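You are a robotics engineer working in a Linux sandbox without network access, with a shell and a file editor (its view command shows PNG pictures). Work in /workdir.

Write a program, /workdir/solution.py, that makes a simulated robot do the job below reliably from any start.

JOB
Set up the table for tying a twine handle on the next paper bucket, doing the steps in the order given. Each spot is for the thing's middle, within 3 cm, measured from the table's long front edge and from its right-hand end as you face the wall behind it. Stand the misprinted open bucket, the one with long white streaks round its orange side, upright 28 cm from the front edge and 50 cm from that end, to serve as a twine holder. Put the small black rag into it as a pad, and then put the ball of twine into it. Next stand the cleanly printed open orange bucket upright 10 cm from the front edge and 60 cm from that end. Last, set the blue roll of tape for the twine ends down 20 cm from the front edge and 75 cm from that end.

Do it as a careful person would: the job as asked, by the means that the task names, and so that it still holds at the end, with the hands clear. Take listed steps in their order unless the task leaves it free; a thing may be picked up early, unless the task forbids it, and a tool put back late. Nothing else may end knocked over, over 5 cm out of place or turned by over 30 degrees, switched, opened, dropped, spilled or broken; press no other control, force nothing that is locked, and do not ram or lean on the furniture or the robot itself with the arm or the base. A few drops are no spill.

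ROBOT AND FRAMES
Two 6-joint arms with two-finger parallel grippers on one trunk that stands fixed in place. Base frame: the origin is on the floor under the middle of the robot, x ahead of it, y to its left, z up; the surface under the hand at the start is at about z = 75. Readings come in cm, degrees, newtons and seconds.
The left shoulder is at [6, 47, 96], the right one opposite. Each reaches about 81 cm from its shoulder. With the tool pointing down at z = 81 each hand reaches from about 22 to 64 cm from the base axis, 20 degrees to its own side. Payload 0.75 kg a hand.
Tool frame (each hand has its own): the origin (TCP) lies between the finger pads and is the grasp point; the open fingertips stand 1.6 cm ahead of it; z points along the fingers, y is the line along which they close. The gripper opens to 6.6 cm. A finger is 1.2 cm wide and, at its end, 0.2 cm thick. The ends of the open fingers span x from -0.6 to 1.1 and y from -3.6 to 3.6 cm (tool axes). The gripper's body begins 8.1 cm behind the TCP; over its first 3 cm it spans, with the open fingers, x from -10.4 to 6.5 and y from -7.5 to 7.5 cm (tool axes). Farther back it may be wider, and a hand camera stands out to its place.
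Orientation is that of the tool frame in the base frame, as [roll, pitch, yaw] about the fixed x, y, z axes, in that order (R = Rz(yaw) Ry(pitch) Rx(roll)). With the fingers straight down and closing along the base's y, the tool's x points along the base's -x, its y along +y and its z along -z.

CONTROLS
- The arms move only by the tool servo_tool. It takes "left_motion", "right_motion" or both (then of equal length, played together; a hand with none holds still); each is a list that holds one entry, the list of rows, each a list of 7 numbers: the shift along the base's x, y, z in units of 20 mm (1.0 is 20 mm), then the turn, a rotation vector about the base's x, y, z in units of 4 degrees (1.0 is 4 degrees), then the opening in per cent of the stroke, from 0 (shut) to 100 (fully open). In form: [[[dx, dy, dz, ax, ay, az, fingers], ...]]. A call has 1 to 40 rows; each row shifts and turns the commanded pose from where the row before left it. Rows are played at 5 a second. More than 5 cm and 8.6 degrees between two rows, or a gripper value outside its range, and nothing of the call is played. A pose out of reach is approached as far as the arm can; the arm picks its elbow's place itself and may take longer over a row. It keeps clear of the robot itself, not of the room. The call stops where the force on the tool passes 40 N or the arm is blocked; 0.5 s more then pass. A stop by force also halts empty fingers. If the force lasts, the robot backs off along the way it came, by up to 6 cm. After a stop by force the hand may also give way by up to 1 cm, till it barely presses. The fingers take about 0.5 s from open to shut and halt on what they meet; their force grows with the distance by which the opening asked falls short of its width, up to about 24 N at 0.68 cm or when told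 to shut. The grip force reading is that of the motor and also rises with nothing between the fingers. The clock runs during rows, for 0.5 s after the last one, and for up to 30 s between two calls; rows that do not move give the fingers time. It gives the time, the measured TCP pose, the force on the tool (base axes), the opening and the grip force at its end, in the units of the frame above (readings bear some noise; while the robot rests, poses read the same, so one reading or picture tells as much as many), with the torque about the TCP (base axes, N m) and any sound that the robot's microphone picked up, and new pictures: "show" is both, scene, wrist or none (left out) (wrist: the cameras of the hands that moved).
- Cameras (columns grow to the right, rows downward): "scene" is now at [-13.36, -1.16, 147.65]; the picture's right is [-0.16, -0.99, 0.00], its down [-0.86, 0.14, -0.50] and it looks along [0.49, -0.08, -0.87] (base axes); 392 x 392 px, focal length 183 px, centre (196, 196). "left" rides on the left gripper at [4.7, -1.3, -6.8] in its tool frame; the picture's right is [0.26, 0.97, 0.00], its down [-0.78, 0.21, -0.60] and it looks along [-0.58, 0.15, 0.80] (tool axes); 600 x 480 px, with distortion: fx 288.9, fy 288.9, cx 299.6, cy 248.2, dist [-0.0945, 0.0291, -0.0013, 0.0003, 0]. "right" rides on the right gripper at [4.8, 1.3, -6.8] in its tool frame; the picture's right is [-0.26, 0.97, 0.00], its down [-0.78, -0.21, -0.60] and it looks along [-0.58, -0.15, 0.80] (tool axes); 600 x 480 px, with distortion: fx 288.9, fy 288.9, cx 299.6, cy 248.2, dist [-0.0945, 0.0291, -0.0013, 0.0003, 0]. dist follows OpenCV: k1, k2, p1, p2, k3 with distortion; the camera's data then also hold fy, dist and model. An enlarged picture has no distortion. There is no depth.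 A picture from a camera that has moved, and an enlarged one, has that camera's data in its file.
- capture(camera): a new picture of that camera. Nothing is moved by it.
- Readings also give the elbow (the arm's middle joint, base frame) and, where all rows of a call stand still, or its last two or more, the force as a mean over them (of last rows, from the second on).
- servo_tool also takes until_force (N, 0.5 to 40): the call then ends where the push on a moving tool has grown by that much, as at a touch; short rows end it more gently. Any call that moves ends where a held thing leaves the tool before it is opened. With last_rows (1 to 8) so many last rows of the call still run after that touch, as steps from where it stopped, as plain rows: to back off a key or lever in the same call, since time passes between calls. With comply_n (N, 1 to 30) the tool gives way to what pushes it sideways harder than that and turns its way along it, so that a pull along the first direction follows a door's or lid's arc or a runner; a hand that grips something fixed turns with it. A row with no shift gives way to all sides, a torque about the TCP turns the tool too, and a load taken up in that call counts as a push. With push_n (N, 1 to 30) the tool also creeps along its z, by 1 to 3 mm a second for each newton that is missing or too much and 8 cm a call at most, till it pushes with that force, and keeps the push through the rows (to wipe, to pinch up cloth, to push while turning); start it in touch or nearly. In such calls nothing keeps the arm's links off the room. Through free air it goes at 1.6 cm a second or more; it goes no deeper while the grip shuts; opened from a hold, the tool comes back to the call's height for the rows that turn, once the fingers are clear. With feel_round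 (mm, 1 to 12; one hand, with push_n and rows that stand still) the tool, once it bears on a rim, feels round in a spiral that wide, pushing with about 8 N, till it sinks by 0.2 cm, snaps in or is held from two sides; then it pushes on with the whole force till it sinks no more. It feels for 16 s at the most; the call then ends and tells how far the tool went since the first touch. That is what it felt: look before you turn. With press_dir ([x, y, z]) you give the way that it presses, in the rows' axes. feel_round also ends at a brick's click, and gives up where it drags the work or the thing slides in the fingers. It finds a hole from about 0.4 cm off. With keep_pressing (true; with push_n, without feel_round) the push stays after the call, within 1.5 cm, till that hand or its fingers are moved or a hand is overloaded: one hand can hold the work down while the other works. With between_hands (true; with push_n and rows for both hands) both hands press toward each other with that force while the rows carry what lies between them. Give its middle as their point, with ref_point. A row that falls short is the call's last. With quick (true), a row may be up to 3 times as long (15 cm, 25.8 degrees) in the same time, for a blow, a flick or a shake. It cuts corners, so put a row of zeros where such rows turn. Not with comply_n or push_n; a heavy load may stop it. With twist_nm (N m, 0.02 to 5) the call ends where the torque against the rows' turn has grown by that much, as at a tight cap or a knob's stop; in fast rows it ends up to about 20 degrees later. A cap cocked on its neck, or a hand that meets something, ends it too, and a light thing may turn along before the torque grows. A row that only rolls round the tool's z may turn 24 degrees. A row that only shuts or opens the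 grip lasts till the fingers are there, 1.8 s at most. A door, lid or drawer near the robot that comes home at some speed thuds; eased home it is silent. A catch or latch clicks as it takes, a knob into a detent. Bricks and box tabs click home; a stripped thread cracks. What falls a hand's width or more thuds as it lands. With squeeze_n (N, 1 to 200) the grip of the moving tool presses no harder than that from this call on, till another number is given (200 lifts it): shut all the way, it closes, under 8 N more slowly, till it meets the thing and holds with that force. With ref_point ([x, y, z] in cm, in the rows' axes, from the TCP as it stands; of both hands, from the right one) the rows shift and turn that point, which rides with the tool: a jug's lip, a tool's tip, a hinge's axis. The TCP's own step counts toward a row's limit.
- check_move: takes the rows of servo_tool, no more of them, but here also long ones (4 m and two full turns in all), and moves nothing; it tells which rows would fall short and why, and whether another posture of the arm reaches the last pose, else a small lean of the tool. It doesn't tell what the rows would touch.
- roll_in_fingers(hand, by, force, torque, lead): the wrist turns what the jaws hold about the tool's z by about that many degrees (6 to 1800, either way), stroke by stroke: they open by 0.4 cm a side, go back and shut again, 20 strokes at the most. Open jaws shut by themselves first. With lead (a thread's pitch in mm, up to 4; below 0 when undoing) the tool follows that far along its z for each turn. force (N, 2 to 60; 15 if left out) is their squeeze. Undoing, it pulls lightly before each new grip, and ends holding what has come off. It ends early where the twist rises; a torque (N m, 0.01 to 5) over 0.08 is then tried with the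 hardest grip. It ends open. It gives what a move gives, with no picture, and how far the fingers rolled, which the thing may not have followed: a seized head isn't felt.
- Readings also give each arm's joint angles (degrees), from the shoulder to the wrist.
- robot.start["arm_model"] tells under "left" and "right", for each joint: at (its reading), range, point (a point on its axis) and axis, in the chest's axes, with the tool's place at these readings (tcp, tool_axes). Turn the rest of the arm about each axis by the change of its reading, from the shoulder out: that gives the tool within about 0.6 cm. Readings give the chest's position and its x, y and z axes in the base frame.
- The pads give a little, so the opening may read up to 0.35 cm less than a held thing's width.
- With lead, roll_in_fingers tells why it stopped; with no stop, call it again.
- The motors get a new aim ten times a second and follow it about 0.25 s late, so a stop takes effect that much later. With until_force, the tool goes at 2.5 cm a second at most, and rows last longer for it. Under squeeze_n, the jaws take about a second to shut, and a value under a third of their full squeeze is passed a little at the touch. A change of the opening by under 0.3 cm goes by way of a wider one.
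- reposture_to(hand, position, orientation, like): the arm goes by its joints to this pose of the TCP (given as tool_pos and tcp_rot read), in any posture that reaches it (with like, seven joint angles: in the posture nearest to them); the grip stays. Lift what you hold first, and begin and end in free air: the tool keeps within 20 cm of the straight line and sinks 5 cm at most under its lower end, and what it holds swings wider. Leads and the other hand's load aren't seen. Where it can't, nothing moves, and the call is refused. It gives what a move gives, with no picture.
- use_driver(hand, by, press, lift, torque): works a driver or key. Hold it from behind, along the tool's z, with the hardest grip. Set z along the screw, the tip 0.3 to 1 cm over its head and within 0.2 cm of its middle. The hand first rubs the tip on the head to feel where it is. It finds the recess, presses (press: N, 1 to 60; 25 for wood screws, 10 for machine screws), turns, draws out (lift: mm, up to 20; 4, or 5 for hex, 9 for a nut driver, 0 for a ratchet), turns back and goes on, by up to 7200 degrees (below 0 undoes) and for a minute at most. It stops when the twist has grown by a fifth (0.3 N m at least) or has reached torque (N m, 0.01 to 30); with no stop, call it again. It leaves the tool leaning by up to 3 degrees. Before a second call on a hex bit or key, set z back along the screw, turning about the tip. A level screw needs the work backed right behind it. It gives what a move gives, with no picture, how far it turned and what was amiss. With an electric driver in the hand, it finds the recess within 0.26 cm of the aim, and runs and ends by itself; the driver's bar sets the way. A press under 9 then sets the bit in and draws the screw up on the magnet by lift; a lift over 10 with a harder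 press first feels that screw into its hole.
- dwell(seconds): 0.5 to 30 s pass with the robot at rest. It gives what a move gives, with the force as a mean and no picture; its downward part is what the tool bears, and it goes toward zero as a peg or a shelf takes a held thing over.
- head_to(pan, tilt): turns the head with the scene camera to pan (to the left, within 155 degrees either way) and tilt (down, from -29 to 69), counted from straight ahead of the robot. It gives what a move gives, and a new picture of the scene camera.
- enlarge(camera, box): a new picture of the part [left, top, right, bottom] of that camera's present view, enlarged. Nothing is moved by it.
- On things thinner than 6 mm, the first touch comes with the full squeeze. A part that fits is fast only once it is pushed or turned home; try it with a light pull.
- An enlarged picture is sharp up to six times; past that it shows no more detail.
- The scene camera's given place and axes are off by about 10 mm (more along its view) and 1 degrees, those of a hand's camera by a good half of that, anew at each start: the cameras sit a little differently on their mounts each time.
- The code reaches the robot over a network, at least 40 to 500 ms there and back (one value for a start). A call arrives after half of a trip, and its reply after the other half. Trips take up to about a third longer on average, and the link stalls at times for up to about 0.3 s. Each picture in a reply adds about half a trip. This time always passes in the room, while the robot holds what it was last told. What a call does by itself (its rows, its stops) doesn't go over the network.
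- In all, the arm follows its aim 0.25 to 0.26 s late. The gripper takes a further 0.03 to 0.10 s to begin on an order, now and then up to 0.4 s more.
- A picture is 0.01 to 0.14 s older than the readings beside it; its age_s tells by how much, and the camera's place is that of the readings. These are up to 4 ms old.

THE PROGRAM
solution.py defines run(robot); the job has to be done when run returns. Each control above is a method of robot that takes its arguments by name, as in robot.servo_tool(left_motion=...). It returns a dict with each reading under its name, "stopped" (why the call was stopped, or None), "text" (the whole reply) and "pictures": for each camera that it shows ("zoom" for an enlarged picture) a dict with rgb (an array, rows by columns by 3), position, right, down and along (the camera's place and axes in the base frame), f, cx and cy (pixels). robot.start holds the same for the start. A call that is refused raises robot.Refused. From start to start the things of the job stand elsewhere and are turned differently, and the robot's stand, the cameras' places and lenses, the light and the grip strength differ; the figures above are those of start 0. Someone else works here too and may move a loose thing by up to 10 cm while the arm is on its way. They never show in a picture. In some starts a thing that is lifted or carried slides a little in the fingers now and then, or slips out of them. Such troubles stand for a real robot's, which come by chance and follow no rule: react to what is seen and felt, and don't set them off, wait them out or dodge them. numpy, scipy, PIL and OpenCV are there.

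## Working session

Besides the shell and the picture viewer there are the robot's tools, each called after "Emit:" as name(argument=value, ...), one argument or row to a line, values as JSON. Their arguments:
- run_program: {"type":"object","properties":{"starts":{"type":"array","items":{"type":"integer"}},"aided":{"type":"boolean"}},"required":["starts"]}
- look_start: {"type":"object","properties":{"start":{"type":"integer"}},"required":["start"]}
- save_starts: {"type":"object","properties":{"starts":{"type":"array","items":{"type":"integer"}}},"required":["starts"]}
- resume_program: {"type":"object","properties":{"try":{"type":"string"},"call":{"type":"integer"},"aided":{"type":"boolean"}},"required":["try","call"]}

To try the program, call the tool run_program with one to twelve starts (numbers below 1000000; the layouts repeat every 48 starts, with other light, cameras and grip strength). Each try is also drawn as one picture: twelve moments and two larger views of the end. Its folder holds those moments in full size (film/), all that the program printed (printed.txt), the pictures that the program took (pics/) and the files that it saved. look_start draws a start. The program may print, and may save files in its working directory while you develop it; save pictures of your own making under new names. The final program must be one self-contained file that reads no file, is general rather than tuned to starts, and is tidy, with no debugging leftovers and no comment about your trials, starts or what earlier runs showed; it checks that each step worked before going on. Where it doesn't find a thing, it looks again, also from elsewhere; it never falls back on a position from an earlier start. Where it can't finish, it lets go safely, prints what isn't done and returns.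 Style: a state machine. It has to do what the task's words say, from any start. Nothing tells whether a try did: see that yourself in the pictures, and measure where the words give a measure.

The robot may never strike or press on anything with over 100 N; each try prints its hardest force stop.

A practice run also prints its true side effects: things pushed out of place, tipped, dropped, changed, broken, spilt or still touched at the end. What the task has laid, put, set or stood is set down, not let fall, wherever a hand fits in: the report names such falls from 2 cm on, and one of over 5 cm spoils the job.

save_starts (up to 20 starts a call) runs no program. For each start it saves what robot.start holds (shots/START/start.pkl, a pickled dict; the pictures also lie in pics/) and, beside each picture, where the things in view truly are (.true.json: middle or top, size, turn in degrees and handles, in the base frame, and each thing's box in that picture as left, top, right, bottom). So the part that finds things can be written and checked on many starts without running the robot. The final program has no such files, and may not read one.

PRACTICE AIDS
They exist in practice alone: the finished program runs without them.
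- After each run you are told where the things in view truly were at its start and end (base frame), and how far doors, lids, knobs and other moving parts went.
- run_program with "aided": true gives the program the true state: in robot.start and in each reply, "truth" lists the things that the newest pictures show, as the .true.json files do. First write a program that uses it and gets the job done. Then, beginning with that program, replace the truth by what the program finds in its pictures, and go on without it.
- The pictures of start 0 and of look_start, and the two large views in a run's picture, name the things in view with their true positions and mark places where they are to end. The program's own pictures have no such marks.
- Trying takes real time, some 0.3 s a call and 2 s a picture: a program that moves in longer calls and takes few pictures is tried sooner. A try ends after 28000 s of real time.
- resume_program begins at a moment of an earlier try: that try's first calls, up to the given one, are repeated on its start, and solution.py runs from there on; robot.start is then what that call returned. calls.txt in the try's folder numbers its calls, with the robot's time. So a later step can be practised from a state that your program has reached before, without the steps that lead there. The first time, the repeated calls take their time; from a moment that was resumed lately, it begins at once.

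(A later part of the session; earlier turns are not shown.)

```bash
cd /workdir; cat src/e_plan.py
```

```text
# ---------------------------------------------------------------- things and how to take them

def grip_axes(z, y):
    z = unit(z)
    y = unit(y - z * (y * z).sum(-1, keepdims=True))
    return np.stack([np.cross(y, z), y, z], -1)


def leanings(side, place, amounts):
    """Tool axes at every yaw, leaning by each amount about towards the shoulder."""
    yaw, amount, swing = options(np.arange(0, 360, 15), amounts, (-40, 0, 40))
    lean = np.radians(amount)[:, None] * heading(bearing(place[:2] - SHOULDER[side][:2]) + swing - 90)
    return tool_axes(lean, yaw), amount


def wall_grips(middle, radius, slope, leans):
    """Grips all round a ring's wall, with one finger inside it and one outside."""
    around, flip, lean = options(np.arange(0, 360, 15), (-1, 1), leans)
    out = heading(around)
    R = grip_axes(-UP - out * np.tan(np.radians(slope)), out * flip[:, None]) @ turn(np.outer(np.radians(lean), (0, 1, 0)))
    return middle + radius * out, R, (lean / 20) ** 2


class Thing:
    """Something that the job moves, to a spot on the table or (with no spot) into the holder.

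    Each kind tells its radius and top, the opening that takes it, the widths that mean it is held,
    and the distances from its grip at which the hand looks at it.
    """
    level = False                            # carried low and without tilting
    distances = (15, 6)

    def __init__(self, name, spot=None):
        self.name, self.spot = name, spot
        self.place, self.done, self.tries = None, False, 0

    def posts(self):
        """Upright cylinders (x, y, radius, top) that enclose it."""
        return [(*self.place, self.radius, self.top)]

    def take_nearest(self, places):
        if places:
            self.place = min(places, key=lambda place: 0 if self.place is None else norm(place - self.place))
        return bool(places)


class Bucket(Thing):
    radius, top, opening, widths, level = RIM_R, RIM_Z, 70, (-1, 0.8), True
    distances = (13, 6)

    def outline(self):
        rings = [ring(wall_radius(z) + 0.25, z, 24) for z in np.linspace(TABLE_Z, RIM_Z, 4)]
        return at_height(self.place, 0) + np.concatenate(rings)

    def grips(self, side):
        return wall_grips(at_height(self.place, RIM_Z - 2), RIM_R - 0.4, 5.7, (-30, -20, -10, 0, 10, 20, 30))

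    def find(self, colours, area, table):
        others = [thing.place for thing in table.buckets() if thing is not self]
        return self.take_nearest([place for place in find_buckets(colours, area)
                                  if all(norm(place - other) > RIM_R + 2 for other in others)])


class Tape(Thing):
    radius, top, opening, widths, level = TAPE_R, TAPE_Z, 70, (1.1, 2.8), True

    def outline(self):
        return at_height(self.place, 0) + np.r_[ring(TAPE_R, TABLE_Z, 16), ring(TAPE_R, TAPE_Z, 16)]

    def grips(self, side):
        return wall_grips(at_height(self.place, TABLE_Z + 2), (TAPE_R + CORE_R) / 2, 3, np.arange(-45, 46, 15))

    def find(self, colours, area, table):
        return self.take_nearest(find_tapes(table.unhidden(colours), area))


class Ball(Thing):
    radius, top, opening, widths = BALL_R, TABLE_Z + 2 * BALL_R, 100, (3.8, 6.4)
    release, rest = 90, FLOOR_Z + 2.3        # in the holder: opening that frees it, height of its underside

    def outline(self):
        rings = [ring(BALL_R * np.cos(a), BALL_R * np.sin(a), 10) for a in np.radians((-85, -45, 0, 45, 85))]
        return at_height(self.place, TABLE_Z + BALL_R) + np.concatenate(rings)

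    def grips(self, side):
        """It is wider than the gripper opens, so the fingertips take it above its middle."""
        R, lean = leanings(side, self.place, np.arange(0, 46, 7.5))
        return at_height(self.place, TABLE_Z + BALL_R) - R @ (0.28, 0, 3.55), R, (lean / 25) ** 2

    def find(self, colours, area, table):
        return self.take_nearest(find_balls(table.unhidden(colours), area))

    def lies_in(self, colours, bucket):
        share = floor_share(colours, colours.twine, bucket.place, self.rest + BALL_R)
        return None if share is None else share > 0.12


class Rag(Thing):
    radius, top, opening, widths = 5.5, TABLE_Z + 2.8, 100, (0.3, 4.5)
    release, rest = 55, FLOOR_Z + 0.3
    axis = np.array([0.0, 1.0, 0.0])

    def posts(self):
        return [(*(self.place + along * self.axis[:2]), 3.2, self.top) for along in (-2.5, 0, 2.5)]

    def outline(self):
        axes = np.stack([self.axis, np.cross(UP, self.axis), UP], -1)
        return placed(box(np.linspace(-5, 5, 5), (-2.5, 0, 2.5), (-1.3, 1.3)), at_height(self.place, RAG_Z), axes)

    def grips(self, side):
        """Across the roll near one end, leaning along it, so that it reaches down into the holder later."""
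        end, flip, along, across, skew = (a[:, None] for a in options(
            (-1, 1), (-1, 1), (20, 33, 45), np.arange(-35, 36, 5), (-20, -10, 0, 10, 20)))
        axis = end * self.axis
        beside = np.cross(axis, UP)
        R = grip_axes(axis * np.tan(np.radians(along)) + beside * np.tan(np.radians(across)) - UP,
                      flip * (beside + axis * np.tan(np.radians(skew))))
        p = at_height(self.place, RAG_Z + 0.5) - 3 * axis - beside * np.tan(np.radians(across))
        rise = np.degrees(np.arcsin(R[:, 2, 1]))
        return p, R, (rise / 11) ** 2 + ((along[:, 0] - 33) / 15) ** 2 + (skew[:, 0] / 15) ** 2

    def find(self, colours, area, table):
        for middle, axis, (length, width), whole in find_rags(table.unhidden(colours), area, table.top()):
            if whole and length < 15 and width < 10:
                self.place, self.axis = middle, axis if axis @ self.axis > 0 else -axis
                return True
            if self.place is None or norm(middle - self.place) < 3.5:
                self.place = middle if self.place is None else self.place
                return True
        return False

    def lies_in(self, colours, bucket):
        share = floor_share(colours, ramp(colours.light, -1.0, -1.3), bucket.place, FLOOR_Z + 1.3)
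        return None if share is None else share > 0.15


class Table:
    """What is known of the table and of what is on it."""

    def __init__(self, things):
        self.things, self.corner, self.stacks, self.heap = things, None, [], np.zeros((0, 2))

    def top(self):
        return self.corner + 1, self.corner + (70, 200)

    def work_area(self):
        return self.corner + (3, 5), self.corner + (58, 95)

    def goal(self, thing):
        return None if thing.spot is None else self.corner + thing.spot

    def buckets(self):
        return [thing for thing in self.things if isinstance(thing, Bucket) and thing.place is not None]

    def unhidden(self, colours):
        return colours.behind([bucket.outline() for bucket in self.buckets()])

    def gap(self, points, without=()):
        """Least distance from each set of points to the wall and to what stands on the table."""
        def distance(posts):
            posts = np.reshape(posts, (-1, 4))
            out = np.hypot(points[..., :1] - posts[:, 0], points[..., 1:2] - posts[:, 1]) - posts[:, 2]
            up = points[..., 2:] - posts[:, 3]
            apart = np.hypot(out.clip(0), up.clip(0)) + np.maximum(out, up).clip(max=0)
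            return apart.min((-1, -2), initial=50)

        solid = [post for thing in self.things if thing.place is not None and thing not in without for post in thing.posts()]
        solid += [(*place, RIM_R + 2.5, TABLE_Z + 29) for place in self.stacks]
        soft = [(*place, 1.0, TABLE_Z + 2) for place in self.heap]
        wall = np.inf if self.corner is None else self.corner[0] + 72 - points[..., 0].max(-1)
        return np.minimum(np.minimum(distance(solid), wall), distance(soft).clip(0) + 0.8)


# ---------------------------------------------------------------- planning

HANDOVER_COST = 5.0                          # of setting a thing down once more, for the other hand


class Hold:
    """A thing in the fingers: the pose in which it was taken, and its shape in the tool frame."""

    def __init__(self, thing, p, R):
        self.thing, self.p, self.R = thing, p, R
        self.arm = p - at_height(thing.place, 0)
        self.points = (thing.outline() - p) @ R

    def standing_at(self, places, turns):
        """Poses that put the thing at those places (z: its height over the table), turned by those degrees."""
        spin = turn(np.outer(np.radians(turns), UP))
        return places + spin @ self.arm, spin @ self.R


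def crowding(gap):
    return np.where(gap > 0.1, 8 * ramp(gap, 3.5, 0) ** 3, np.inf)


def glare(hand, R):
    """Cost of pointing the hand's camera towards the window on the left."""
    return ramp((R @ hand.mount[0][2])[..., 1], 0, 0.6)


def cheapest(cost, count):
    order = np.argsort(cost)[:count]
    return order[np.isfinite(cost[order])]


def approach_cost(hand, table, thing, p, R):
    """Cost of the room that the open hand has at those grips of a thing, and on its way there."""
    fingers, body = hand.fingers(p, R, thing.opening), hand.body(p, R)
    gaps = [body[..., 2].min(-1) - TABLE_Z, table.gap(body) + 1]
    for back in (0, 5, 10):
        gaps.append(table.gap(np.concatenate([fingers, body], -2) - back * R[:, None, :, 2], [thing]))
    return crowding(np.min(gaps, 0))


def grips_of(hand, thing):
    """A thing's grips, raised where a fingertip would meet the table, and their costs."""
    p, R, cost = thing.grips(hand.side)
    lowest = hand.fingers(p, R, thing.opening)[..., 2].min(-1)
    return p + np.outer((TABLE_Z + 0.25 - lowest).clip(0), UP), R, cost


def plan_standing(hand, table, hold, place):
    """Best way to stand a held thing on the table: (cost, p, R)."""
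    p, R = hold.standing_at(at_height(place, 0), np.arange(0, 360, 10))
    turned = abs(posture(hand.side, p, R)[1] - posture(hand.side, hold.p, hold.R)[1])
    cost = hand.strain(p + 3 * UP * hold.thing.level, R) + approach_cost(hand, table, hold.thing, p, R) + turned / 90
    return cost.min(), p[cost.argmin()], R[cost.argmin()]


def plan_inserting(hand, table, hold, holder):
    """Best way to lay a held thing into the holder, as low as the hand fits in: (cost, p, R)."""
    def lowest(points, margin):
        radii = np.array([FOOT_R - 0.1, RIM_R - 0.45, RIM_R - 0.4, RIM_R + 2 * margin, RIM_R + 2 * margin + 0.3]) - margin
        floor = np.interp(norm(points[..., :2] - holder.place), radii, (TABLE_Z, RIM_Z, RIM_Z + 1, RIM_Z + 1, TABLE_Z + 2))
        return (floor - points[..., 2]).max(-1)

    thing = hold.thing
    axes, _ = leanings(hand.side, holder.place, np.arange(0, 51, 5))
    offsets = np.r_[ring(0, 0, 1), ring(1.2, 0, 6), ring(2.4, 0, 8)]
    R, offset = np.repeat(axes, len(offsets), 0), np.tile(offsets, (len(axes), 1))
    middle = R @ hold.points.mean(0)
    height = middle[:, 2] - (R[:, 2] @ hold.points.T).min(-1)
    p = at_height(holder.place, thing.rest) + offset + np.outer(height, UP) - middle
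    cost = hand.strain(p + 2 * UP, R) + 0.7 * norm(offset) + 0.5 * glare(hand, R) + 4 * ramp(height, 4.6, 5.6)
    use = cheapest(cost, 3000)
    p, R, cost = p[use], R[use], cost[use]
    shape = np.concatenate([hand.fingers(p, R, thing.release), placed(hand.housing, p, R)], -2)
    fall = np.maximum(lowest(shape, 0.6), lowest(placed(hold.points, p, R), 0.6)).clip(0)
    p, cost = p + np.outer(fall, UP), np.where(fall < 3.5, cost + 1.5 * fall + fall ** 2, np.inf)
    use = cheapest(cost, 60)
    if not len(use):
        return np.inf, None, None
    p, R = p[use], R[use]
    cost = cost[use] + crowding(table.gap(hand.body(p, R), [thing, holder]))
    return cost.min(), p[cost.argmin()], R[cost.argmin()]


def plan_putting(hand, table, hold, place):
    if place is None:
        return plan_inserting(hand, table, hold, table.things[0])
    return plan_standing(hand, table, hold, place)


def plan_move(hand, table, thing, place):
    """Best of a thing's grips for taking it to a place (None: into the holder): (cost, its number)."""
    p, R, cost = grips_of(hand, thing)
    cost = cost + hand.strain(p + 3 * UP * thing.level, R) + glare(hand, R)
    use = cheapest(cost, 200)
    if not len(use):
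        return np.inf, None
    cost = cost[use] + approach_cost(hand, table, thing, p[use], R[use])
    best = np.inf, None
    for _ in range(8):
        i = cost.argmin()
        if cost[i] >= best[0]:
            break
        total = cost[i] + plan_putting(hand, table, Hold(thing, p[use[i]], R[use[i]]), place)[0]
        best = min(best, (total, use[i]), key=lambda plan: plan[0])
        alike = (R[use] * R[use[i]]).sum((1, 2)) > 1 + 2 * np.cos(np.radians(25))
        cost[alike] = np.inf
    return best


def free_places(table, thing, cost_of, count):
    """Places with room for a thing and the hand round it, the cheapest first."""
    places = table_grid(*zip(table.corner + (thing.radius + 3, 20), table.corner + (45, 90)), 2).reshape(-1, 3)
    room = table.gap(places[:, None], [thing]) - thing.radius
    cost = np.where(room > 2, cost_of(places[:, :2]) + 10 * ramp(room, 7, 2), np.inf)
    return places[cheapest(cost, count), :2]


def plan_step(hands, table, thing):
    """Hand, grip and place for a thing's next move: to its goal, or to where the other hand takes it over."""
    goal = table.goal(thing)
    plans = [(*plan_move(hand, table, thing, goal), hand, goal) for hand in hands]
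    if min(plan[0] for plan in plans) > HANDOVER_COST:
        def farther_shoulder(places):
            return np.max([norm(places - shoulder[:2]) for shoulder in SHOULDER.values()], 0)

        for place in free_places(table, thing, farther_shoulder, 3):
            moved = copy.copy(thing)
            moved.place = place
            later = copy.copy(table)
            later.things = [moved if other is thing else other for other in table.things]
            for first, second in (hands, hands[::-1]):
                cost, grip = plan_move(first, table, thing, place)
                if np.isfinite(cost) and norm(place - thing.place) > 5:
                    plans.append((cost + HANDOVER_COST + plan_move(second, later, moved, goal)[0], grip, first, place))
    cost, grip, hand, place = min(plans, key=lambda plan: plan[0])
    if not np.isfinite(cost):
        raise Setback(f"no hand can move the {thing.name} from where it is")
    return hand, grip, place


def plan_view(hand, table, point, distance=30):
    """A pose from which the hand's camera looks steeply down at a point, clear of the fingers: (cost, p, R)."""
    R, _ = leanings(hand.side, point, np.arange(-20, 51, 10))
    ray = unit((0, -0.36, 1)) @ hand.mount[0]
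    p = point - R @ (hand.mount[1] + distance * ray)
    turned = abs(posture(hand.side, p, R)[1] - posture(hand.side, *hand.pose())[1])
    cost = hand.strain(p, R) + 40 * (1 + (R @ ray)[:, 2]) + glare(hand, R) + turned / 120
    shape = np.concatenate([hand.fingers(p, R, 100), hand.body(p, R), placed(hand.load, p, R)], -2)
    cost += crowding(table.gap(shape) - 2)
    return cost.min(), p[cost.argmin()], R[cost.argmin()]


def shortfall(p, gap, wanted):
    """How far a path falls short of the wanted room, beyond what its two ends do."""
    from_ends = np.minimum(gap[0] + 0.3 * norm(p - p[0]), gap[-1] + 0.3 * norm(p - p[-1]))
    return (np.minimum(wanted, from_ends) - gap).clip(0).max()


def plan_travel(hand, table, p, R, without=()):
    """The lowest way to a pose that clears everything: the rise that begins it, and the rest."""
    start, ways = hand.pose(), []
    for height in (0, 94, 98, 103, 108, 113):
        over = [(at_height(q, max(q[2], height)), axes) for q, axes in (start, (p, R))]
        legs = [hand.eased(*hand.between(*keys)) for keys in ((start, over[0]), (*over, (p, R)))]
        path = [np.concatenate(part) for part in zip(*legs)]
        shape = np.concatenate([hand.fingers(*path, 100), hand.body(*path), placed(hand.load, *path)], -2)
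        gap = np.minimum(table.gap(shape, without), shape[..., 2].min(-1) - TABLE_Z)
        ways.append((10 * shortfall(path[0], gap, 3.0) + 0.05 * len(gap), legs))
    return min(ways, key=lambda way: way[0])[1]


def plan_level_carry(hand, table, hold, p, R):
    """The lowest way to carry a thing level to over where the pose stands it, round or over what is between."""
    start = hand.pose()
    ends = [at_height(q + axes @ hold.R.T @ -hold.arm, 0) for q, axes in (start, (p, R))]
    yaws = [posture(hand.side, *pose)[1] for pose in ((hold.p, hold.R), start, (p, R))]
    share = np.linspace(0, 1, int(max(norm(ends[1] - ends[0]) / 1.2, abs(yaws[2] - yaws[1]) / 4)) + 3)[:, None]
    aside, ways = np.cross(UP, unit(ends[1] - ends[0])), []
    for lift, bow in zip(*options((2.5, 5, 10, 18), (0, -3, 3, -7, 7, -12, 12))):
        places = ends[0] + share * (ends[1] - ends[0]) + bow * np.sin(np.pi * share) * aside + lift * UP
        path = hold.standing_at(places, yaws[1] - yaws[0] + share[:, 0] * (yaws[2] - yaws[1]))
        shape = np.concatenate([hand.fingers(*path, 0), hand.body(*path), placed(hold.points, *path)], -2)
        short = shortfall(path[0], table.gap(shape, [hold.thing]), 1.8)
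        off_table = (table.corner[0] + FOOT_R - places[1:-1, 0]).clip(0).max()
        ways.append((10 * short + off_table + 0.4 * lift + 0.1 * abs(bow) + min(hand.strain(*path).max(), 6), path))
    return min(ways, key=lambda way: way[0])[1]
```

```bash
cd /workdir; cat src/f_job.py; cat dev/tail.py
```

```text
# ---------------------------------------------------------------- the job

GOOD, STILL_GOOD = 1.2, 2.2                  # distance from its spot: of a thing just put down, and later on
MOST_TRIES = 10


def corners(area, z):
    return box(*zip(*area), z)


class Job:
    """A state machine: each state is a method that returns the next one, or None at the end."""

    def __init__(self, robot):
        self.rig = Rig(robot)
        self.head, self.hands = Head(self.rig), [Hand(self.rig, "right"), Hand(self.rig, "left")]
        self.holder = Bucket("misprinted bucket", (28, 50))
        self.clean = Bucket("clean bucket", (10, 60))
        self.table = Table([self.holder, Rag("rag"), Ball("ball of twine"), self.clean, Tape("tape", (20, 75))])
        self.thing = self.hand = self.hold = self.grip = self.target = None
        self.setbacks = 0

    def run(self):
        state = self.survey
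        while state:
            try:
                state = state()
            except Setback as setback:
                print(f"Setback: {setback}.")
                self.setbacks += 1
                state = self.recover if state != self.give_up else None
        for thing in self.table.things:
            if not thing.done:
                print(f"Not done: the {thing.name} is not in its place.")

    # Moves and looks that several states share.

    def travel(self, hand, p, R):
        carried = [self.thing] if self.hold and hand is self.hand else []
        rise, rest = plan_travel(hand, self.table, p, R, carried)
        speed = 1.6 if carried else 3.2
        if len(rise[0]) > 1:
            hand.follow(rise, speed)
            hand.settle(rise[0][-1], 1.5)
        hand.follow(rest, speed)

    def park(self, *hands):
        for hand in hands:
            if norm(hand.pose()[0] - PARK[hand.side]) > 3:
                self.travel(hand, PARK[hand.side], DOWN)

    def use(self, hand):
        self.park(*[other for other in self.hands if other is not hand])
        self.hand = hand

    def view(self, point, hands=None, distance=30):
        """Looks at a point with the hand that sees it best; None if none can."""
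        plans = [(*plan_view(hand, self.table, point, distance), hand) for hand in hands or self.hands]
        cost, p, R, hand = min(plans, key=lambda plan: plan[0])
        if not np.isfinite(cost):
            return None
        self.use(hand)
        self.travel(hand, p, R)
        return hand.look()

    def views_of_table(self):
        """Hand pictures of the work area, from one place after another."""
        for spot in ((30, 65), (30, 40), (12, 60), (30, 85), (42, 25), (48, 55), (12, 30), (12, 85)):
            colours = self.view(at_height(self.table.corner + spot, TABLE_Z), distance=38)
            if colours:
                yield colours

    def find_near(self, thing, colours, reach=13):
        return bool(colours) and thing.find(colours, (thing.place - reach, thing.place + reach), self.table)

    def offset(self, thing):
        return norm(thing.place - self.table.goal(thing))

    def withdraw(self):
        """Opens the hand and backs it out of whatever is round its fingers."""
        hand, inside = self.hand, self.hold and self.target is None
        hand.grip(self.thing.release if inside else max(self.thing.opening, hand.opening))
        self.hold, hand.load = None, np.zeros((0, 3))
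        p, R = hand.pose()
        clear = at_height(p, RIM_Z + 7) if inside else p + self.thing.distances[0] * unit(UP - R[:, 2])
        hand.follow(hand.eased(*hand.between((p, R), (clear, R))), 1.5)
        hand.settle(clear, 1.5)

    # The states.

    def survey(self):
        """Finds the true poses of the cameras and the corner of the table that the spots are measured from."""
        buckets = []
        for hand in self.hands:
            colours = None if hand.cloths else hand.look(self.rig.robot.start["pictures"][hand.side], buckets)
            for point in ((48, 0.5 * PARK[hand.side][1]), (42, 0), (55, 0.7 * PARK[hand.side][1])):
                colours = colours or self.view(at_height(point, TABLE_Z), [hand], distance=42)
            if not colours:
                raise Setback(f"the {hand.side} camera does not make out the tablecloth")
            buckets += find_buckets(colours, ((20, -35), (65, 40)))
            if hand.side == "right":
                self.table.corner = find_corner(colours)
        for point, yaw in (((33, -24, 108), -70), ((30, -15, 110), -30), ((38, -30, 108), -100)):
            if self.table.corner is None:
                self.travel(self.hands[0], np.array(point, float), tool_axes(np.zeros(3), np.array(yaw)))
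                self.table.corner = find_corner(self.hands[0].look())
        if self.table.corner is None:
            raise Setback("the corner of the table does not show")
        self.park(*self.hands)
        area = corners(self.table.work_area(), TABLE_Z)
        if not any(self.head.aim(pan, tilt, area, buckets) for pan, tilt in ((5, 50), (-5, 56), (12, 44))):
            raise Setback("the scene camera does not make out the tablecloth")
        beside = self.table.corner + (5, 90), self.table.corner + (32, 122)
        self.table.stacks = find_stack(self.head.look(corners(beside, (TABLE_Z, TABLE_Z + 30))), beside)[:1]
        return self.identify

    def identify(self):
        """Finds the two open buckets and tells them apart by the streaks."""
        area = self.table.work_area()
        self.park(*self.hands)
        overview = self.head.look(corners(area, TABLE_Z))
        places, views = find_buckets(overview, area), self.views_of_table()
        while len(places) < 2:
            colours = next(views, None)
            if colours is None:
                raise Setback("two open buckets do not show")
            places += [new for new in find_buckets(colours, area) if all(norm(new - old) > RIM_R for old in places)]
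        pair = self.holder, self.clean
        self.holder.place, self.clean.place = places[:2]
        self.park(*self.hands)
        scores = [[self.streaks(bucket, self.head.look(bucket.outline()))] for bucket in pair]
        for turned in (0, 50, -50):
            known = [[score for score in found if score is not None] for found in scores]
            if all(known) and abs(np.mean(known[0]) - np.mean(known[1])) > 0.2:
                break
            for bucket, found in zip(pair, scores):
                found.append(self.streaks(bucket, self.view(at_height(bucket.place, TABLE_Z) + 17 * heading(turned))))
        known = [[score for score in found if score is not None] for found in scores]
        if not all(known):
            raise Setback("the sides of the buckets do not show")
        if np.mean(known[0]) < np.mean(known[1]):
            self.holder.place, self.clean.place = self.clean.place, self.holder.place
        for thing in self.table.things[1:]:
            thing.find(overview, area, self.table)
        heap = find_heap(self.table.unhidden(overview), area)
        self.table.heap = heap[self.table.gap(at_height(heap, TABLE_Z)[:, None]) > 3]
        self.thing = self.holder
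        return self.reach

    def streaks(self, bucket, colours):
        if colours is None:
            return None
        away = norm(bucket.place - colours.view.C[:2])
        nearer = [other.outline() for other in self.table.buckets() if norm(other.place - colours.view.C[:2]) < away]
        return streakiness(colours.behind(nearer), bucket.place)

    def choose(self):
        """Looks over the table with the hands clear, and takes up the first step that does not hold."""
        self.park(*self.hands)
        area = self.table.work_area()
        overview = self.head.look(corners(area, TABLE_Z))
        for thing in sorted(self.table.things, key=lambda thing: not isinstance(thing, Bucket)):
            if thing.spot is None and thing.done:
                continue
            seen = thing.find(overview, area, self.table)
            if thing.done and seen and self.offset(thing) > STILL_GOOD:
                print(f"The {thing.name} is no longer on its spot.")
                thing.done = False
        self.thing = next((thing for thing in self.table.things if not thing.done), None)
        if self.thing is None:
            print("The table is set up.")
            return None
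        return self.search if self.thing.place is None else self.reach

    def search(self):
        """Looks for a lost thing: in the holder if it belongs there, then all over the table."""
        thing = self.thing
        if thing.spot is None and thing.tries and self.in_holder(thing):
            return self.choose
        for colours in self.views_of_table():
            if thing.find(colours, self.table.work_area(), self.table):
                return self.reach
        raise Setback(f"the {thing.name} is nowhere to be seen")

    def reach(self):
        """Brings a hand close over the thing, looking from two distances whether it is still there."""
        thing = self.thing
        thing.tries += 1
        if thing.tries > MOST_TRIES:
            return self.give_up
        hand, number, self.target = plan_step(self.hands, self.table, thing)
        self.use(hand)
        hand.opening = thing.opening
        for distance in thing.distances:
            p, R = (part[number] for part in grips_of(hand, thing)[:2])
            planned = thing.place
            if distance == thing.distances[0]:
                self.travel(hand, p - distance * R[:, 2], R)
            else:
                hand.follow(hand.eased(*hand.between(hand.pose(), (p - distance * R[:, 2], R))), 1.5)
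            if not self.find_near(thing, hand.look()):
                return self.check
            if thing.spot is not None and self.offset(thing) < GOOD:
                return self.check
            if norm(thing.place - planned) > 1.5:
                print(f"The {thing.name} is {norm(thing.place - planned):.0f} cm from where it was seen.")
                return self.reach
        self.grip = [part[number] for part in grips_of(hand, thing)[:2]]
        return self.take

    def take(self):
        """Closes the fingers on the thing and lifts it off the table."""
        thing, hand, (p, R) = self.thing, self.hand, self.grip
        if not hand.lower(p - 0.6 * R[:, 2], R) or hand.settle(p, 0.25) > 0.9:
            raise Setback(f"the hand did not get down to the {thing.name}")
        if isinstance(thing, Bucket) and rim_share(hand.look(), at_height(thing.place, RIM_Z - 0.15)) < 0.3:
            raise Setback(f"the wall of the {thing.name} is not between the fingers")
        hand.grip(0)
        if not thing.widths[0] < hand.width() < thing.widths[1]:
            raise Setback(f"the fingers missed the {thing.name}")
        self.hold = Hold(thing, at_height(p, hand.pose()[0][2]), R)
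        hand.load = np.zeros((0, 3)) if thing.level else self.hold.points
        self.lift(2.5)
        return self.carry

    def lift(self, height):
        p, R = self.hand.pose()
        self.hand.follow(self.hand.between((p, R), (at_height(p, self.hold.p[2] + height + 1), R)), 1.0)
        self.hand.settle(at_height(p, self.hold.p[2] + height), 1.0)
        self.confirm_hold()

    def still_holds(self):
        thing, hand = self.thing, self.hand
        if not thing.widths[0] < hand.width() < thing.widths[1]:
            return False
        if isinstance(thing, Bucket):
            colours = hand.look()
            rim = placed(self.hold.points[-24:], *hand.pose()).mean(0)
            return max(rim_share(colours, rim - slid * UP) for slid in (0.3, 1.3)) > 0.3
        return True

    def confirm_hold(self):
        if not self.still_holds():
            raise Setback(f"the {self.thing.name} is not in the fingers")

    def carry(self):
        """Takes the thing to over its place."""
        thing, hand = self.thing, self.hand
        cost, p, R = plan_putting(hand, self.table, self.hold, self.target)
        if not np.isfinite(cost):
            raise Setback(f"there is no way to put the {thing.name} down there")
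        if thing.level:
            path = plan_level_carry(hand, self.table, self.hold, p, R)
            if path[0][0, 2] > hand.pose()[0][2] + 2:
                self.lift(path[0][0, 2] - self.hold.p[2])
            hand.follow(path, 1.5)
        elif self.target is not None:
            self.travel(hand, p + 4 * UP, R)
            hand.look()
        else:
            over = RIM_Z + 3.5 - placed(hand.load, p, R)[:, 2].min()
            self.travel(hand, p + over * UP, R)
            planned = self.holder.place
            if not (self.find_near(self.holder, hand.look())
                    or self.find_near(self.holder, self.view(at_height(planned, RIM_Z), [hand]))):
                raise Setback("the holder does not show")
            if self.offset(self.holder) > STILL_GOOD:
                self.holder.done = False
                raise Setback("the holder is no longer on its spot")
            p = p + at_height(self.holder.place - planned, 0)
            if norm(p + over * UP - hand.pose()[0]) > 2:
                self.travel(hand, p + over * UP, R)
        self.confirm_hold()
        self.grip = p, R
        return self.put

    def put(self):
        """Sets the thing down and takes the hand away."""
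        thing, hand, (p, R) = self.thing, self.hand, self.grip
        if hand.lower(p, R) and self.target is not None:
            hand.settle(at_height(hand.pose()[0], p[2]), 0.35)
        if hand.pose()[0][2] > p[2] + 2.5:
            raise Setback(f"something is in the way of the {thing.name}")
        thing.place = self.target
        self.withdraw()
        return self.check

    def in_holder(self, thing):
        for distance in (28, 34, 24):
            colours = self.view(at_height(self.holder.place, FLOOR_Z + 2), distance=distance)
            inside = thing.lies_in(colours, self.holder) if self.find_near(self.holder, colours) else None
            if inside:
                thing.place, thing.done = None, True
                print(f"The {thing.name} is in the holder.")
            if inside is not None:
                return inside
        return False

    def check(self):
        """Finds out where the thing is now, and whether that is its place."""
        thing = self.thing
        if thing.place is None:
            self.in_holder(thing)
        elif not (self.find_near(thing, self.hand.look())
                  or self.find_near(thing, self.view(at_height(thing.place, thing.top - 2)))):
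            thing.place = None
        elif thing.spot is not None and self.offset(thing) < (GOOD if thing.tries < 4 else STILL_GOOD):
            thing.done = True
            print(f"The {thing.name} stands {self.offset(thing):.1f} cm from its spot.")
        return self.choose

    def recover(self):
        """After a setback: sets down what is still held, frees the hand and starts the step anew."""
        if self.setbacks > 2 * MOST_TRIES:
            return self.give_up
        if self.thing is None:
            return self.survey if self.head.correction is None else self.identify
        if self.hold and self.still_holds():
            self.thing.tries += 1
            if self.thing.tries > MOST_TRIES:
                return self.give_up
            here = placed(self.hold.points, *self.hand.pose()).mean(0)[:2]
            if self.thing.tries % 2 == 0 or not self.holder.done and self.thing.spot is None:
                self.target = free_places(self.table, self.thing, lambda places: norm(places - here), 1)[0]
            return self.carry
        if self.hold:
            self.thing.place = placed(self.hold.points, *self.hand.pose()).mean(0)[:2]
        self.withdraw()
        return self.check

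    def give_up(self):
        """Sets down what is held where the hand is, and takes the hands away."""
        if self.hold:
            p, R = self.hand.pose()
            self.hand.lower(at_height(p, self.hold.p[2]), R)
            self.withdraw()
        self.park(*self.hands)


def run(robot):
    Job(robot).run()


# ======== development logging ========
import pickle, time
_F = open('dev.txt', 'w'); _T = {}; _N = [0]; _LOOKS = []
_NAME = {'misprinted bucket': 'misprinted bucket', 'clean bucket': 'blank bucket', 'rag': 'rag', 'ball of twine': 'ball of twine', 'tape': 'masking tape'}
np.set_printoptions(precision=2, suppress=True, linewidth=200)
def _log(*a): print(_N[0], *a, file=_F, flush=True)
def _note(r):
    for t in (r.get('truth') or [])[::-1]: _T[t['name']] = dict(t, at=_N[0])
def _tr(n):
    t = _T.get(_NAME.get(n, n))
    return None if t is None else {k: t[k] for k in ('at', 'centre', 'tilt', 'corners') if k in t}
def _wrap(cls, name, after):
    f = getattr(cls, name)
    def g(self, *a, **k):
        r = f(self, *a, **k); after(self, r, *a, **k); return r
    setattr(cls, name, g)
def _call(self, r, name, **k):
    _N[0] += 1; _note(r)
    extra = [l for l in r['text'].split('\n') if not l.startswith(('left_', 'right_', 'time', 'chest', 'head', 'left joints', 'right joints'))]
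    if name == 'servo_tool' and extra: _log('   TEXT', extra)
_wrap(Rig, 'call', _call)
def _play(self, r, commands, speed, rest=1, **k):
    d = self.rig.readings; s = self.side; p, R = self.pose(); lean, yaw, roll = posture(s, p, R)
    _log(f'  {s[0]} p{p} ln{np.degrees(norm(lean)):.0f} yw{yaw:.0f} lag{self.read()[0]-self.command[0]} F{d[s+"_force"]} w{self.width()} t{d["time_s"]}', k or '', r or '')
_wrap(Hand, 'play', _play)
_look = Hand.look
def _hlook(self, *a, **k):
    p, R = self.pose(); n = len(self.cloths); r = _look(self, *a, **k); q, S = self.pose()
    _log(f'  look {self.side[0]}', f'innov{q-p} {np.degrees(rotvec(S@R.T))}' if len(self.cloths) > n else 'NO CLOTH')
    if r is not None: _LOOKS.append(dict(n=_N[0], cam=self.side, R=r.view.R, C=r.view.C, cloth=np.median(self.cloths, 0), pose=(q, S), width=self.width(), load=self.load, truth=dict(_T), fit=len(self.cloths) > n))
    return r
Hand.look = _hlook
_wrap(Head, 'look', lambda self, r, *a: _LOOKS.append(dict(n=_N[0], cam='zoom', R=r.view.R, C=r.view.C, cloth=self.cloth, truth=dict(_T))))
for _c in (Bucket, Ball, Tape, Rag):
    def _found(self, r, colours, area, table):
        t = _tr(self.name)
        _log(f'   find {self.name}:', r, self.place, getattr(self, 'axis', ''), '' if t is None or self.place is None else f'err{self.place - t["centre"][:2]} at{t["at"]} z{t["centre"][2]} tilt{t.get("tilt")}')
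    _wrap(_c, 'find', _found)
for _f in ('rim_share', 'floor_share', 'streakiness', 'find_corner', 'find_stack'):
    def _mk(name, f):
        def g(*a, **k):
            r = f(*a, **k); _log('   ', name, r); return r
        return g
    globals()[_f] = _mk(_f, globals()[_f])
_ps = plan_step
def plan_step(hands, table, thing):
    t0 = time.process_time(); r = _ps(hands, table, thing); _log('   plan', thing.name, r[0].side, r[1], r[2], f'{time.process_time()-t0:.1f}s'); return r
_pp = Job.withdraw
def _withdraw(self):
    _log('   before release', _tr(self.thing.name)); _pp(self)
Job.withdraw = _withdraw
for _s in ('survey', 'identify', 'choose', 'search', 'reach', 'take', 'carry', 'put', 'check', 'recover', 'give_up'):
    def _mk(name, f):
        def g(self):
            _log('STATE', name, self.thing and self.thing.name, self.thing and _tr(self.thing.name) or '')
            try: return f(self)
            except Setback as e: _log('SETBACK', e); raise
        return g
    setattr(Job, _s, _mk(_s, getattr(Job, _s)))
def run(robot):
    _note(robot.start); j = Job(robot)
    try: j.run()
    finally:
        _log('END', j.table.corner, j.table.stacks, len(j.table.heap)); pickle.dump((_LOOKS, j.table.corner, j.table.heap), open('looks.pkl', 'wb'))
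```

```bash
cd /workdir; cat dev/x1.py; ls runs; head -120 runs/014_start5/dev.txt | cut -c1-200
```

```text
def run(robot):
    _note(robot.start); j = Job(robot); j.survey(); j.identify()
    b = j.table.things[2]; h = j.hands[1]; j.use(h); j.thing = b
    def tell(tag):
        h.look(); t = _T['ball of twine']; p, R = h.pose(); c = np.array(t['centre']) + [j.off[0], j.off[1], 0]
        _log('##', tag, 'w', h.width(), 'gf', h.rig.readings['left_grasp_force'], 'ball', t['centre'], t['tilt'], 'in tool', ((c - p) @ R - [.28, 0, 1.58]).round(2))
    R = tool_axes(np.radians(10) * heading(-125.), np.array(-75.))
    def grip_at(d): return at_height(b.place, 78.6) - R @ (0.28, 0, 1.58 + d)
    j.travel(h, grip_at(15), R); j.find_near(b, h.look()); j.off = b.place - _T['ball of twine']['centre'][:2]
    for d in (2.1, 2.35, 2.6, 2.85):
        h.follow(h.between(h.pose(), (grip_at(8), R)), 1.5); j.find_near(b, h.look())
        p = grip_at(d); h.lower(p + .6 * UP, R); h.settle(p, .2); tell(f'--- {d} open')
        h.grip(0); tell('closed')
        h.play([(h.command[0] + 4.5 * UP, h.command[1])], 1.0); tell('lifted')
        c = h.command
        h.play([(c[0] + [-8, 0, 0], c[1]), c, (c[0] + [-8, 0, 0], c[1]), c], 3.0); h.rig.call('dwell', seconds=20); tell('swung')
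        if h.width() > 1:
            h.lower(p + .6 * UP, R); h.play([(h.command[0] + 1.3 * UP, h.command[1])], 1.0); tell('down')
        h.grip(100); tell('opened')
        h.play([(h.command[0] + 3.5 * UP, h.command[1])], 1.0)
002_start1
004_start0
005_start0
006_start0
006_start1
007_start0
008_start0
009_start0
010_start12
010_start16
010_start2
010_start23
010_start3
010_start4
011_start0
012_start0
013_start0
014_start0
014_start5
0 STATE survey None 
0   look r innov[ 0.01  0.01 -0.3 ] [ 1.36 -1.62 -5.33]
0     find_corner [ 20.9 -49.2]
0   look l innov[ 0.62 -0.7   0.03] [1.63 0.54 3.35]
1   r p[ 30.22 -38.04 108.74] ln1 yw-0 lag[ 0.21 -0.03  0.75] F[11.8, 6.4, 5.5] w6.6 t6.6  
2   l p[ 26.22  35.82 112.26] ln0 yw0 lag[ 0.22 -0.17  0.27] F[8.8, -5.2, 7.7] w6.6 t8.5  
5     find_stack [array([38.5, 56.9])]
5 STATE identify None 
7     streakiness 0.8344114
8     streakiness 0.6420609
9   l p[43.08  7.01 97.54] ln19 yw45 lag[-0.23  0.43 -0.35] F[-15.4, 15.2, -4.1] w6.6 t16.6  
10   look l innov[ 0.12 -0.16  0.22] [ 0.15  0.08 -0.23]
10     streakiness None
11   l p[46.63 26.69 97.16] ln18 yw90 lag[-0.01  0.08 -1.07] F[13.4, -5.9, -0.7] w6.6 t20.3  
12   look l innov[-0.02 -0.21 -0.07] [ 0.03  0.35 -0.09]
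12     streakiness None
13   l p[38.72 18.71 97.32] ln18 yw76 lag[ 0.01  0.12 -0.91] F[14.8, -8.9, 2.3] w6.6 t22.8  
14   look l innov[ 0.07 -0.06 -0.01] [ 0.01  0.06 -0.06]
14     streakiness None
15   l p[46.31 36.51 98.23] ln20 yw-30 lag[-0.41  0.01 -0.04] F[-19.9, 3.9, -6.5] w6.6 t28.3  
16   look l innov[-0.05 -0.07  0.17] [0.34 0.2  0.07]
16     streakiness None
17   l p[ 26.23  35.99 112.22] ln0 yw-0 lag[ 0.23 -0.01  0.22] F[9.4, -3.8, 8.4] w6.6 t31.7  
18   r p[ 39.9  -15.95  96.82] ln19 yw-75 lag[-0.37 -0.68  0.51] F[-12.8, -10.7, -2.0] w6.6 t35.3  
19   look r innov[ 0.04 -0.25  0.2 ] [ 0.79 -0.52 -0.65]
19     streakiness None
20   r p[ 30.24 -37.98 108.6 ] ln1 yw-0 lag[0.23 0.03 0.6 ] F[9.6, 5.4, 3.0] w6.6 t39.4  
21   l p[41.17 14.66 98.11] ln18 yw75 lag[-0.39  0.49 -0.13] F[-11.7, 10.3, -3.8] w6.6 t43.0  
22   look l innov[-0.02  0.02 -0.04] [-0.06 -0.2  -0.01]
22     streakiness None
22    find rag: True [ 60.28 -24.04] [-0.3   0.95  0.  ] err[-0.02 -1.04] at22 z76.3 tiltNone
22    find ball of twine: True [50.6 19.5]  err[ 0.3 -0.8] at22 z78.6 tilt0
22    find clean bucket: True [32.2 23.7]  err[ 0.4 -1. ] at22 z82.2 tilt0
22    find tape: True [51.7 33. ]  err[ 0.5 -0.9] at22 z76.2 tilt0
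23   l p[47.77 20.94 94.87] ln9 yw-75 lag[-0.54  0.05 -0.1 ] F[-15.4, 8.4, -4.1] w6.6 t49.8  
24   look l innov[ 0.06  0.09 -0.02] [ 0.22  0.01 -0.04]
24    find ball of twine: True [50.8 19.3]  err[ 0.5 -1. ] at24 z78.6 tilt0
25   l p[49.26 20.12 88.53] ln10 yw-75 lag[-0.25  0.13  0.46] F[3.8, -2.4, 5.3] w6.6 t52.6  
26   look l innov[-0.01 -0.01  0.01] [0.11 0.   0.03]
26    find ball of twine: True [50.8 19.3]  err[ 0.5 -1. ] at26 z78.6 tilt0
27   l p[49.33 19.86 86.09] ln9 yw-75 lag[-0.35  0.03  0.41] F[2.2, -2.8, 4.7] w6.6 t54.9  
28   l p[49.66 19.69 83.97] ln10 yw-75 lag[-0.4   0.11  0.25] F[0.3, 0.7, 5.1] w6.6 t56.5  
29   l p[49.84 19.74 82.44] ln10 yw-75 lag[-0.5   0.34  0.18] F[-9.6, 5.8, 4.3] w6.6 t58.0  
30   l p[50.29 19.45 81.96] ln9 yw-75 lag[-0.55  0.39 -0.12] F[-15.8, 10.3, 0.8] w6.6 t59.1  
31   l p[50.3  19.38 82.11] ln9 yw-75 lag[-0.6   0.37 -0.27] F[-15.0, 9.4, 1.0] w6.6 t60.4  
32   look l innov[0.04 0.01 0.07] [0.05 0.05 0.  ]
32 ## --- 2.1 open w 6.6 gf 0.0 ball [50.2, 20.3, 78.6] 0 in tool [0.   0.01 2.02]
33   l p[50.3  19.3  82.22] ln9 yw-75 lag[-0.64  0.28 -0.24] F[-11.7, 6.0, 0.1] w4.96 t62.6  
34   look l innov[-0.02 -0.02  0.  ] [0.06 0.01 0.  ]
34 ## closed w 4.96 gf 30.2 ball [50.2, 20.2, 78.6] 0 in tool [0.   0.06 2.05]
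35   l p[49.94 19.46 84.65] ln7 yw-75 lag[-0.99  0.43 -2.31] F[-2.1, 0.4, -9.3] w4.96 t65.2  
36   look l innov[ 0.02 -0.02 -0.02] [ 0.03 -0.05 -0.01]
36 ## lifted w 4.96 gf 30.2 ball [49.7, 20.5, 81.0] 2 in tool [0.08 0.03 2.04]
37   l p[50.23 19.25 86.61] ln9 yw-75 lag[-0.72  0.23 -0.31] F[-17.8, 9.0, -1.6] w4.96 t69.1  
39   look l innov[-0.02  0.01  0.03] [0.04 0.01 0.06]
39 ## swung w 4.96 gf 30.2 ball [50.3, 20.2, 83.0] 1 in tool [0.03 0.02 2.04]
40   l p[49.96 19.39 84.06] ln9 yw-75 lag[-0.42  0.05  0.3 ] F[2.1, -1.4, 4.4] w4.96 t92.3  
41   l p[49.97 19.45 82.45] ln9 yw-75 lag[-0.37  0.05  0.19] F[2.6, -2.4, 4.1] w4.96 t93.7  
42   l p[49.5  19.71 82.35] ln8 yw-75 lag[-0.85  0.31 -1.21] F[-3.8, 1.8, -4.4] w4.96 t95.1  
43   look l innov[ 0.02 -0.04 -0.01] [ 0.05 -0.03  0.07]
43 ## down w 4.96 gf 29.8 ball [49.3, 20.6, 78.7] 1 in tool [ 0.01 -0.01  2.07]
44   l p[49.66 19.71 82.4 ] ln8 yw-75 lag[-0.7   0.34 -1.16] F[4.9, -2.8, -1.7] w6.6 t97.3  
45   look l innov[-0.02  0.03  0.01] [-0.01 -0.01 -0.02]
45 ## opened w 6.6 gf 0.1 ball [49.3, 20.7, 78.6] 0 in tool [ 0.09 -0.16  2.2 ]
46   l p[49.45 19.84 85.05] ln7 yw-75 lag[-0.91  0.42 -2.01] F[-3.2, 1.9, -8.5] w6.6 t99.8  
47   l p[48.97 20.03 86.6 ] ln8 yw-75 lag[-0.53  0.05 -1.48] F[15.7, -9.4, -3.9] w6.6 t101.3  
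48   look l innov[-0.    0.03  0.  ] [ 0.    0.09 -0.07]
48    find ball of twine: True [49.8 19.7]  err[ 0.5 -1. ] at48 z78.6 tilt0
49   l p[48.79 19.94 84.35] ln9 yw-75 lag[-0.37  0.01  0.36] F[3.4, -1.7, 5.7] w6.6 t104.1  
50   l p[49.07 19.95 82.94] ln10 yw-75 lag[-0.24  0.13  0.44] F[5.0, -1.5, 4.9] w6.6 t105.5  
51   l p[49.02 20.04 82.21] ln10 yw-75 lag[-0.53  0.34  0.14] F[-12.3, 6.5, 3.0] w6.6 t106.7  
52   l p[49.22 19.85 82.33] ln9 yw-75 lag[-0.62  0.37 -0.04] F[-15.6, 9.8, 1.5] w6.6 t108.0  
53   look l innov[-0.02  0.02  0.02] [-0.01  0.01  0.  ]
53 ## --- 2.35 open w 6.6 gf 0.0 ball [49.1, 20.6, 78.6] 0 in tool [-0.13 -0.03  2.2 ]
54   l p[49.33 19.76 82.45] ln10 yw-75 lag[-0.49  0.26  0.06] F[-11.7, 6.7, 2.8] w4.9 t110.8  
55   look l innov[ 0.01 -0.03 -0.02] [0.02 0.01 0.  ]
55 ## closed w 4.9 gf 26.9 ball [49.3, 20.5, 78.6] 1 in tool [-0.08  0.03  2.28]
56   l p[48.88 19.98 84.71] ln7 yw-75 lag[-0.97  0.46 -2.17] F[-2.1, 1.7, -10.3] w4.9 t113.4  
57   look l innov[ 0.03 -0.02 -0.02] [-0.04  0.02  0.01]
57 ## lifted w 4.9 gf 27.4 ball [48.7, 20.8, 80.9] 2 in tool [-0.11  0.01  2.22]
58   l p[49.13 19.7  86.58] ln9 yw-75 lag[-0.73  0.18 -0.28] F[-15.5, 9.1, -1.1] w4.9 t117.4  
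60   look l innov[ 0.01 -0.01 -0.02] [ 0.04 -0.03 -0.01]
60 ## swung w 4.9 gf 26.6 ball [49.3, 20.4, 82.7] 1 in tool [-0.06  0.02  2.31]
61   l p[48.98 19.69 84.2 ] ln9 yw-75 lag[-0.36 -0.03  0.2 ] F[4.5, -2.3, 4.3] w4.9 t140.7  
62   l p[48.93 19.76 82.79] ln10 yw-75 lag[-0.38 -0.06  0.29] F[3.9, -2.1, 4.8] w4.9 t142.2  
63   l p[48.48 20.05 82.68] ln8 yw-75 lag[-0.84  0.22 -1.13] F[-3.5, 1.5, -5.5] w4.9 t143.6  
64   look l innov[ 0.03 -0.02 -0.02] [-0.   -0.01 -0.05]
64 ## down w 4.9 gf 26.4 ball [48.4, 20.9, 78.8] 1 in tool [-0.03  0.07  2.29]
65   l p[48.59 20.11 82.71] ln8 yw-75 lag[-0.76  0.3  -1.08] F[4.4, -1.9, -3.2] w6.6 t145.8  
66   look l innov[-0.03  0.03  0.02] [-0.02  0.01 -0.  ]
66 ## opened w 6.6 gf 0.1 ball [48.3, 20.9, 78.6] 0 in tool [-0.09 -0.15  2.56]
67   l p[48.47 20.22 85.4 ] ln7 yw-75 lag[-0.87  0.36 -1.9 ] F[0.3, -0.8, -8.8] w6.6 t148.3  
68   l p[48.05 20.49 86.75] ln8 yw-75 lag[-0.45  0.1  -1.33] F[15.3, -10.0, -3.0] w6.6 t149.7  
69   look l innov[0.01 0.02 0.01] [-0.05  0.01  0.  ]
69    find ball of twine: True [48.8 19.9]  err[ 0.5 -1. ] at69 z78.6 tilt0
70   l p[47.9  20.39 84.66] ln9 yw-75 lag[-0.28  0.13  0.43] F[3.1, -1.7, 6.2] w6.6 t152.8  
71   l p[48.01 20.13 83.25] ln10 yw-75 lag[-0.26  0.08  0.5 ] F[4.4, -1.9, 5.6] w6.6 t154.2  
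72   l p[48.02 20.18 82.59] ln10 yw-75 lag[-0.51  0.22  0.34] F[-5.7, 5.3, 5.2] w6.6 t155.5  
73   l p[48.13 20.13 82.46] ln10 yw-75 lag[-0.66  0.3   0.05] F[-14.6, 8.3, 1.6] w6.6 t156.7  
74   l p[48.24 20.03 82.66] ln9 yw-75 lag[-0.7   0.29 -0.04] F[-14.7, 9.2, 1.7] w6.6 t157.9  
75   look l innov[-0.    0.02  0.03] [0.03 0.01 0.01]
75 ## --- 2.6 open w 6.6 gf 0.0 ball [48.3, 20.9, 78.6] 0 in tool [-0.02  0.13  2.55]
76    TEXT ['stopped in row 3 (left hand): the held thing left the tool; the commanded pose is now the measured one']
76   l p[48.68 19.55 83.52] ln10 yw-75 lag[0. 0. 0.] F[-5.3, 2.3, 4.3] w0.0 t160.6  stopped in row 3 (left hand): the held thing left the tool; the commanded pose is now the measured one
77   look l innov[-0.02  0.    0.02] [0.04 0.02 0.03]
77 ## closed w 0.0 gf 26.2 ball [50.0, 20.3, 78.3] 0 in tool [-0.19  1.16  3.86]
78   l p[48.3  19.76 86.59] ln9 yw-75 lag[-0.4   0.18 -1.43] F[-2.0, 1.6, -9.7] w0.0 t163.2  
79   look l innov[-0.   -0.02  0.01] [ 0.06 -0.02  0.04]
79 ## lifted w 0.0 gf 25.3 ball [50.0, 20.3, 78.6] 0 in tool [-0.23  1.36  6.61]
80   l p[48.58 19.53 88.43] ln11 yw-75 lag[-0.12 -0.03  0.42] F[-15.2, 8.3, -2.0] w0.0 t167.3  
82   look l innov[ 0.   -0.   -0.01] [ 0.03  0.01 -0.01]
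82 ## swung w 0.0 gf 25.8 ball [50.0, 20.3, 78.6] 0 in tool [0.65 0.51 8.39]
83   l p[48.79 19.53 88.46] ln11 yw-75 lag[ 0.09 -0.03  0.46] F[-9.7, 5.8, -0.1] w6.6 t190.3  
84   look l innov[-0.   -0.   -0.01] [-0.04 -0.02  0.02]
84 ## opened w 6.6 gf 0.1 ball [50.0, 20.3, 78.6] 0 in tool [0.56 0.51 8.37]
85   l p[48.56 19.69 90.08] ln9 yw-75 lag[-0.14  0.11 -1.42] F[-2.1, 2.2, -8.0] w6.6 t192.6  
86   l p[47.53 20.58 87.3 ] ln9 yw-75 lag[ 0.02 -0.01 -0.78] F[16.7, -10.2, -2.4] w6.6 t194.2  
87   look l innov[ 0.02  0.01 -0.03] [-0.02  0.01 -0.02]
87    find ball of twine: True [50.5 19.3]  err[ 0.5 -1. ] at87 z78.6 tilt0
88   l p[47.89 20.44 86.25] ln9 yw-75 lag[-0.21  0.1   0.41] F[-13.9, 9.1, 1.1] w6.6 t196.6  
```

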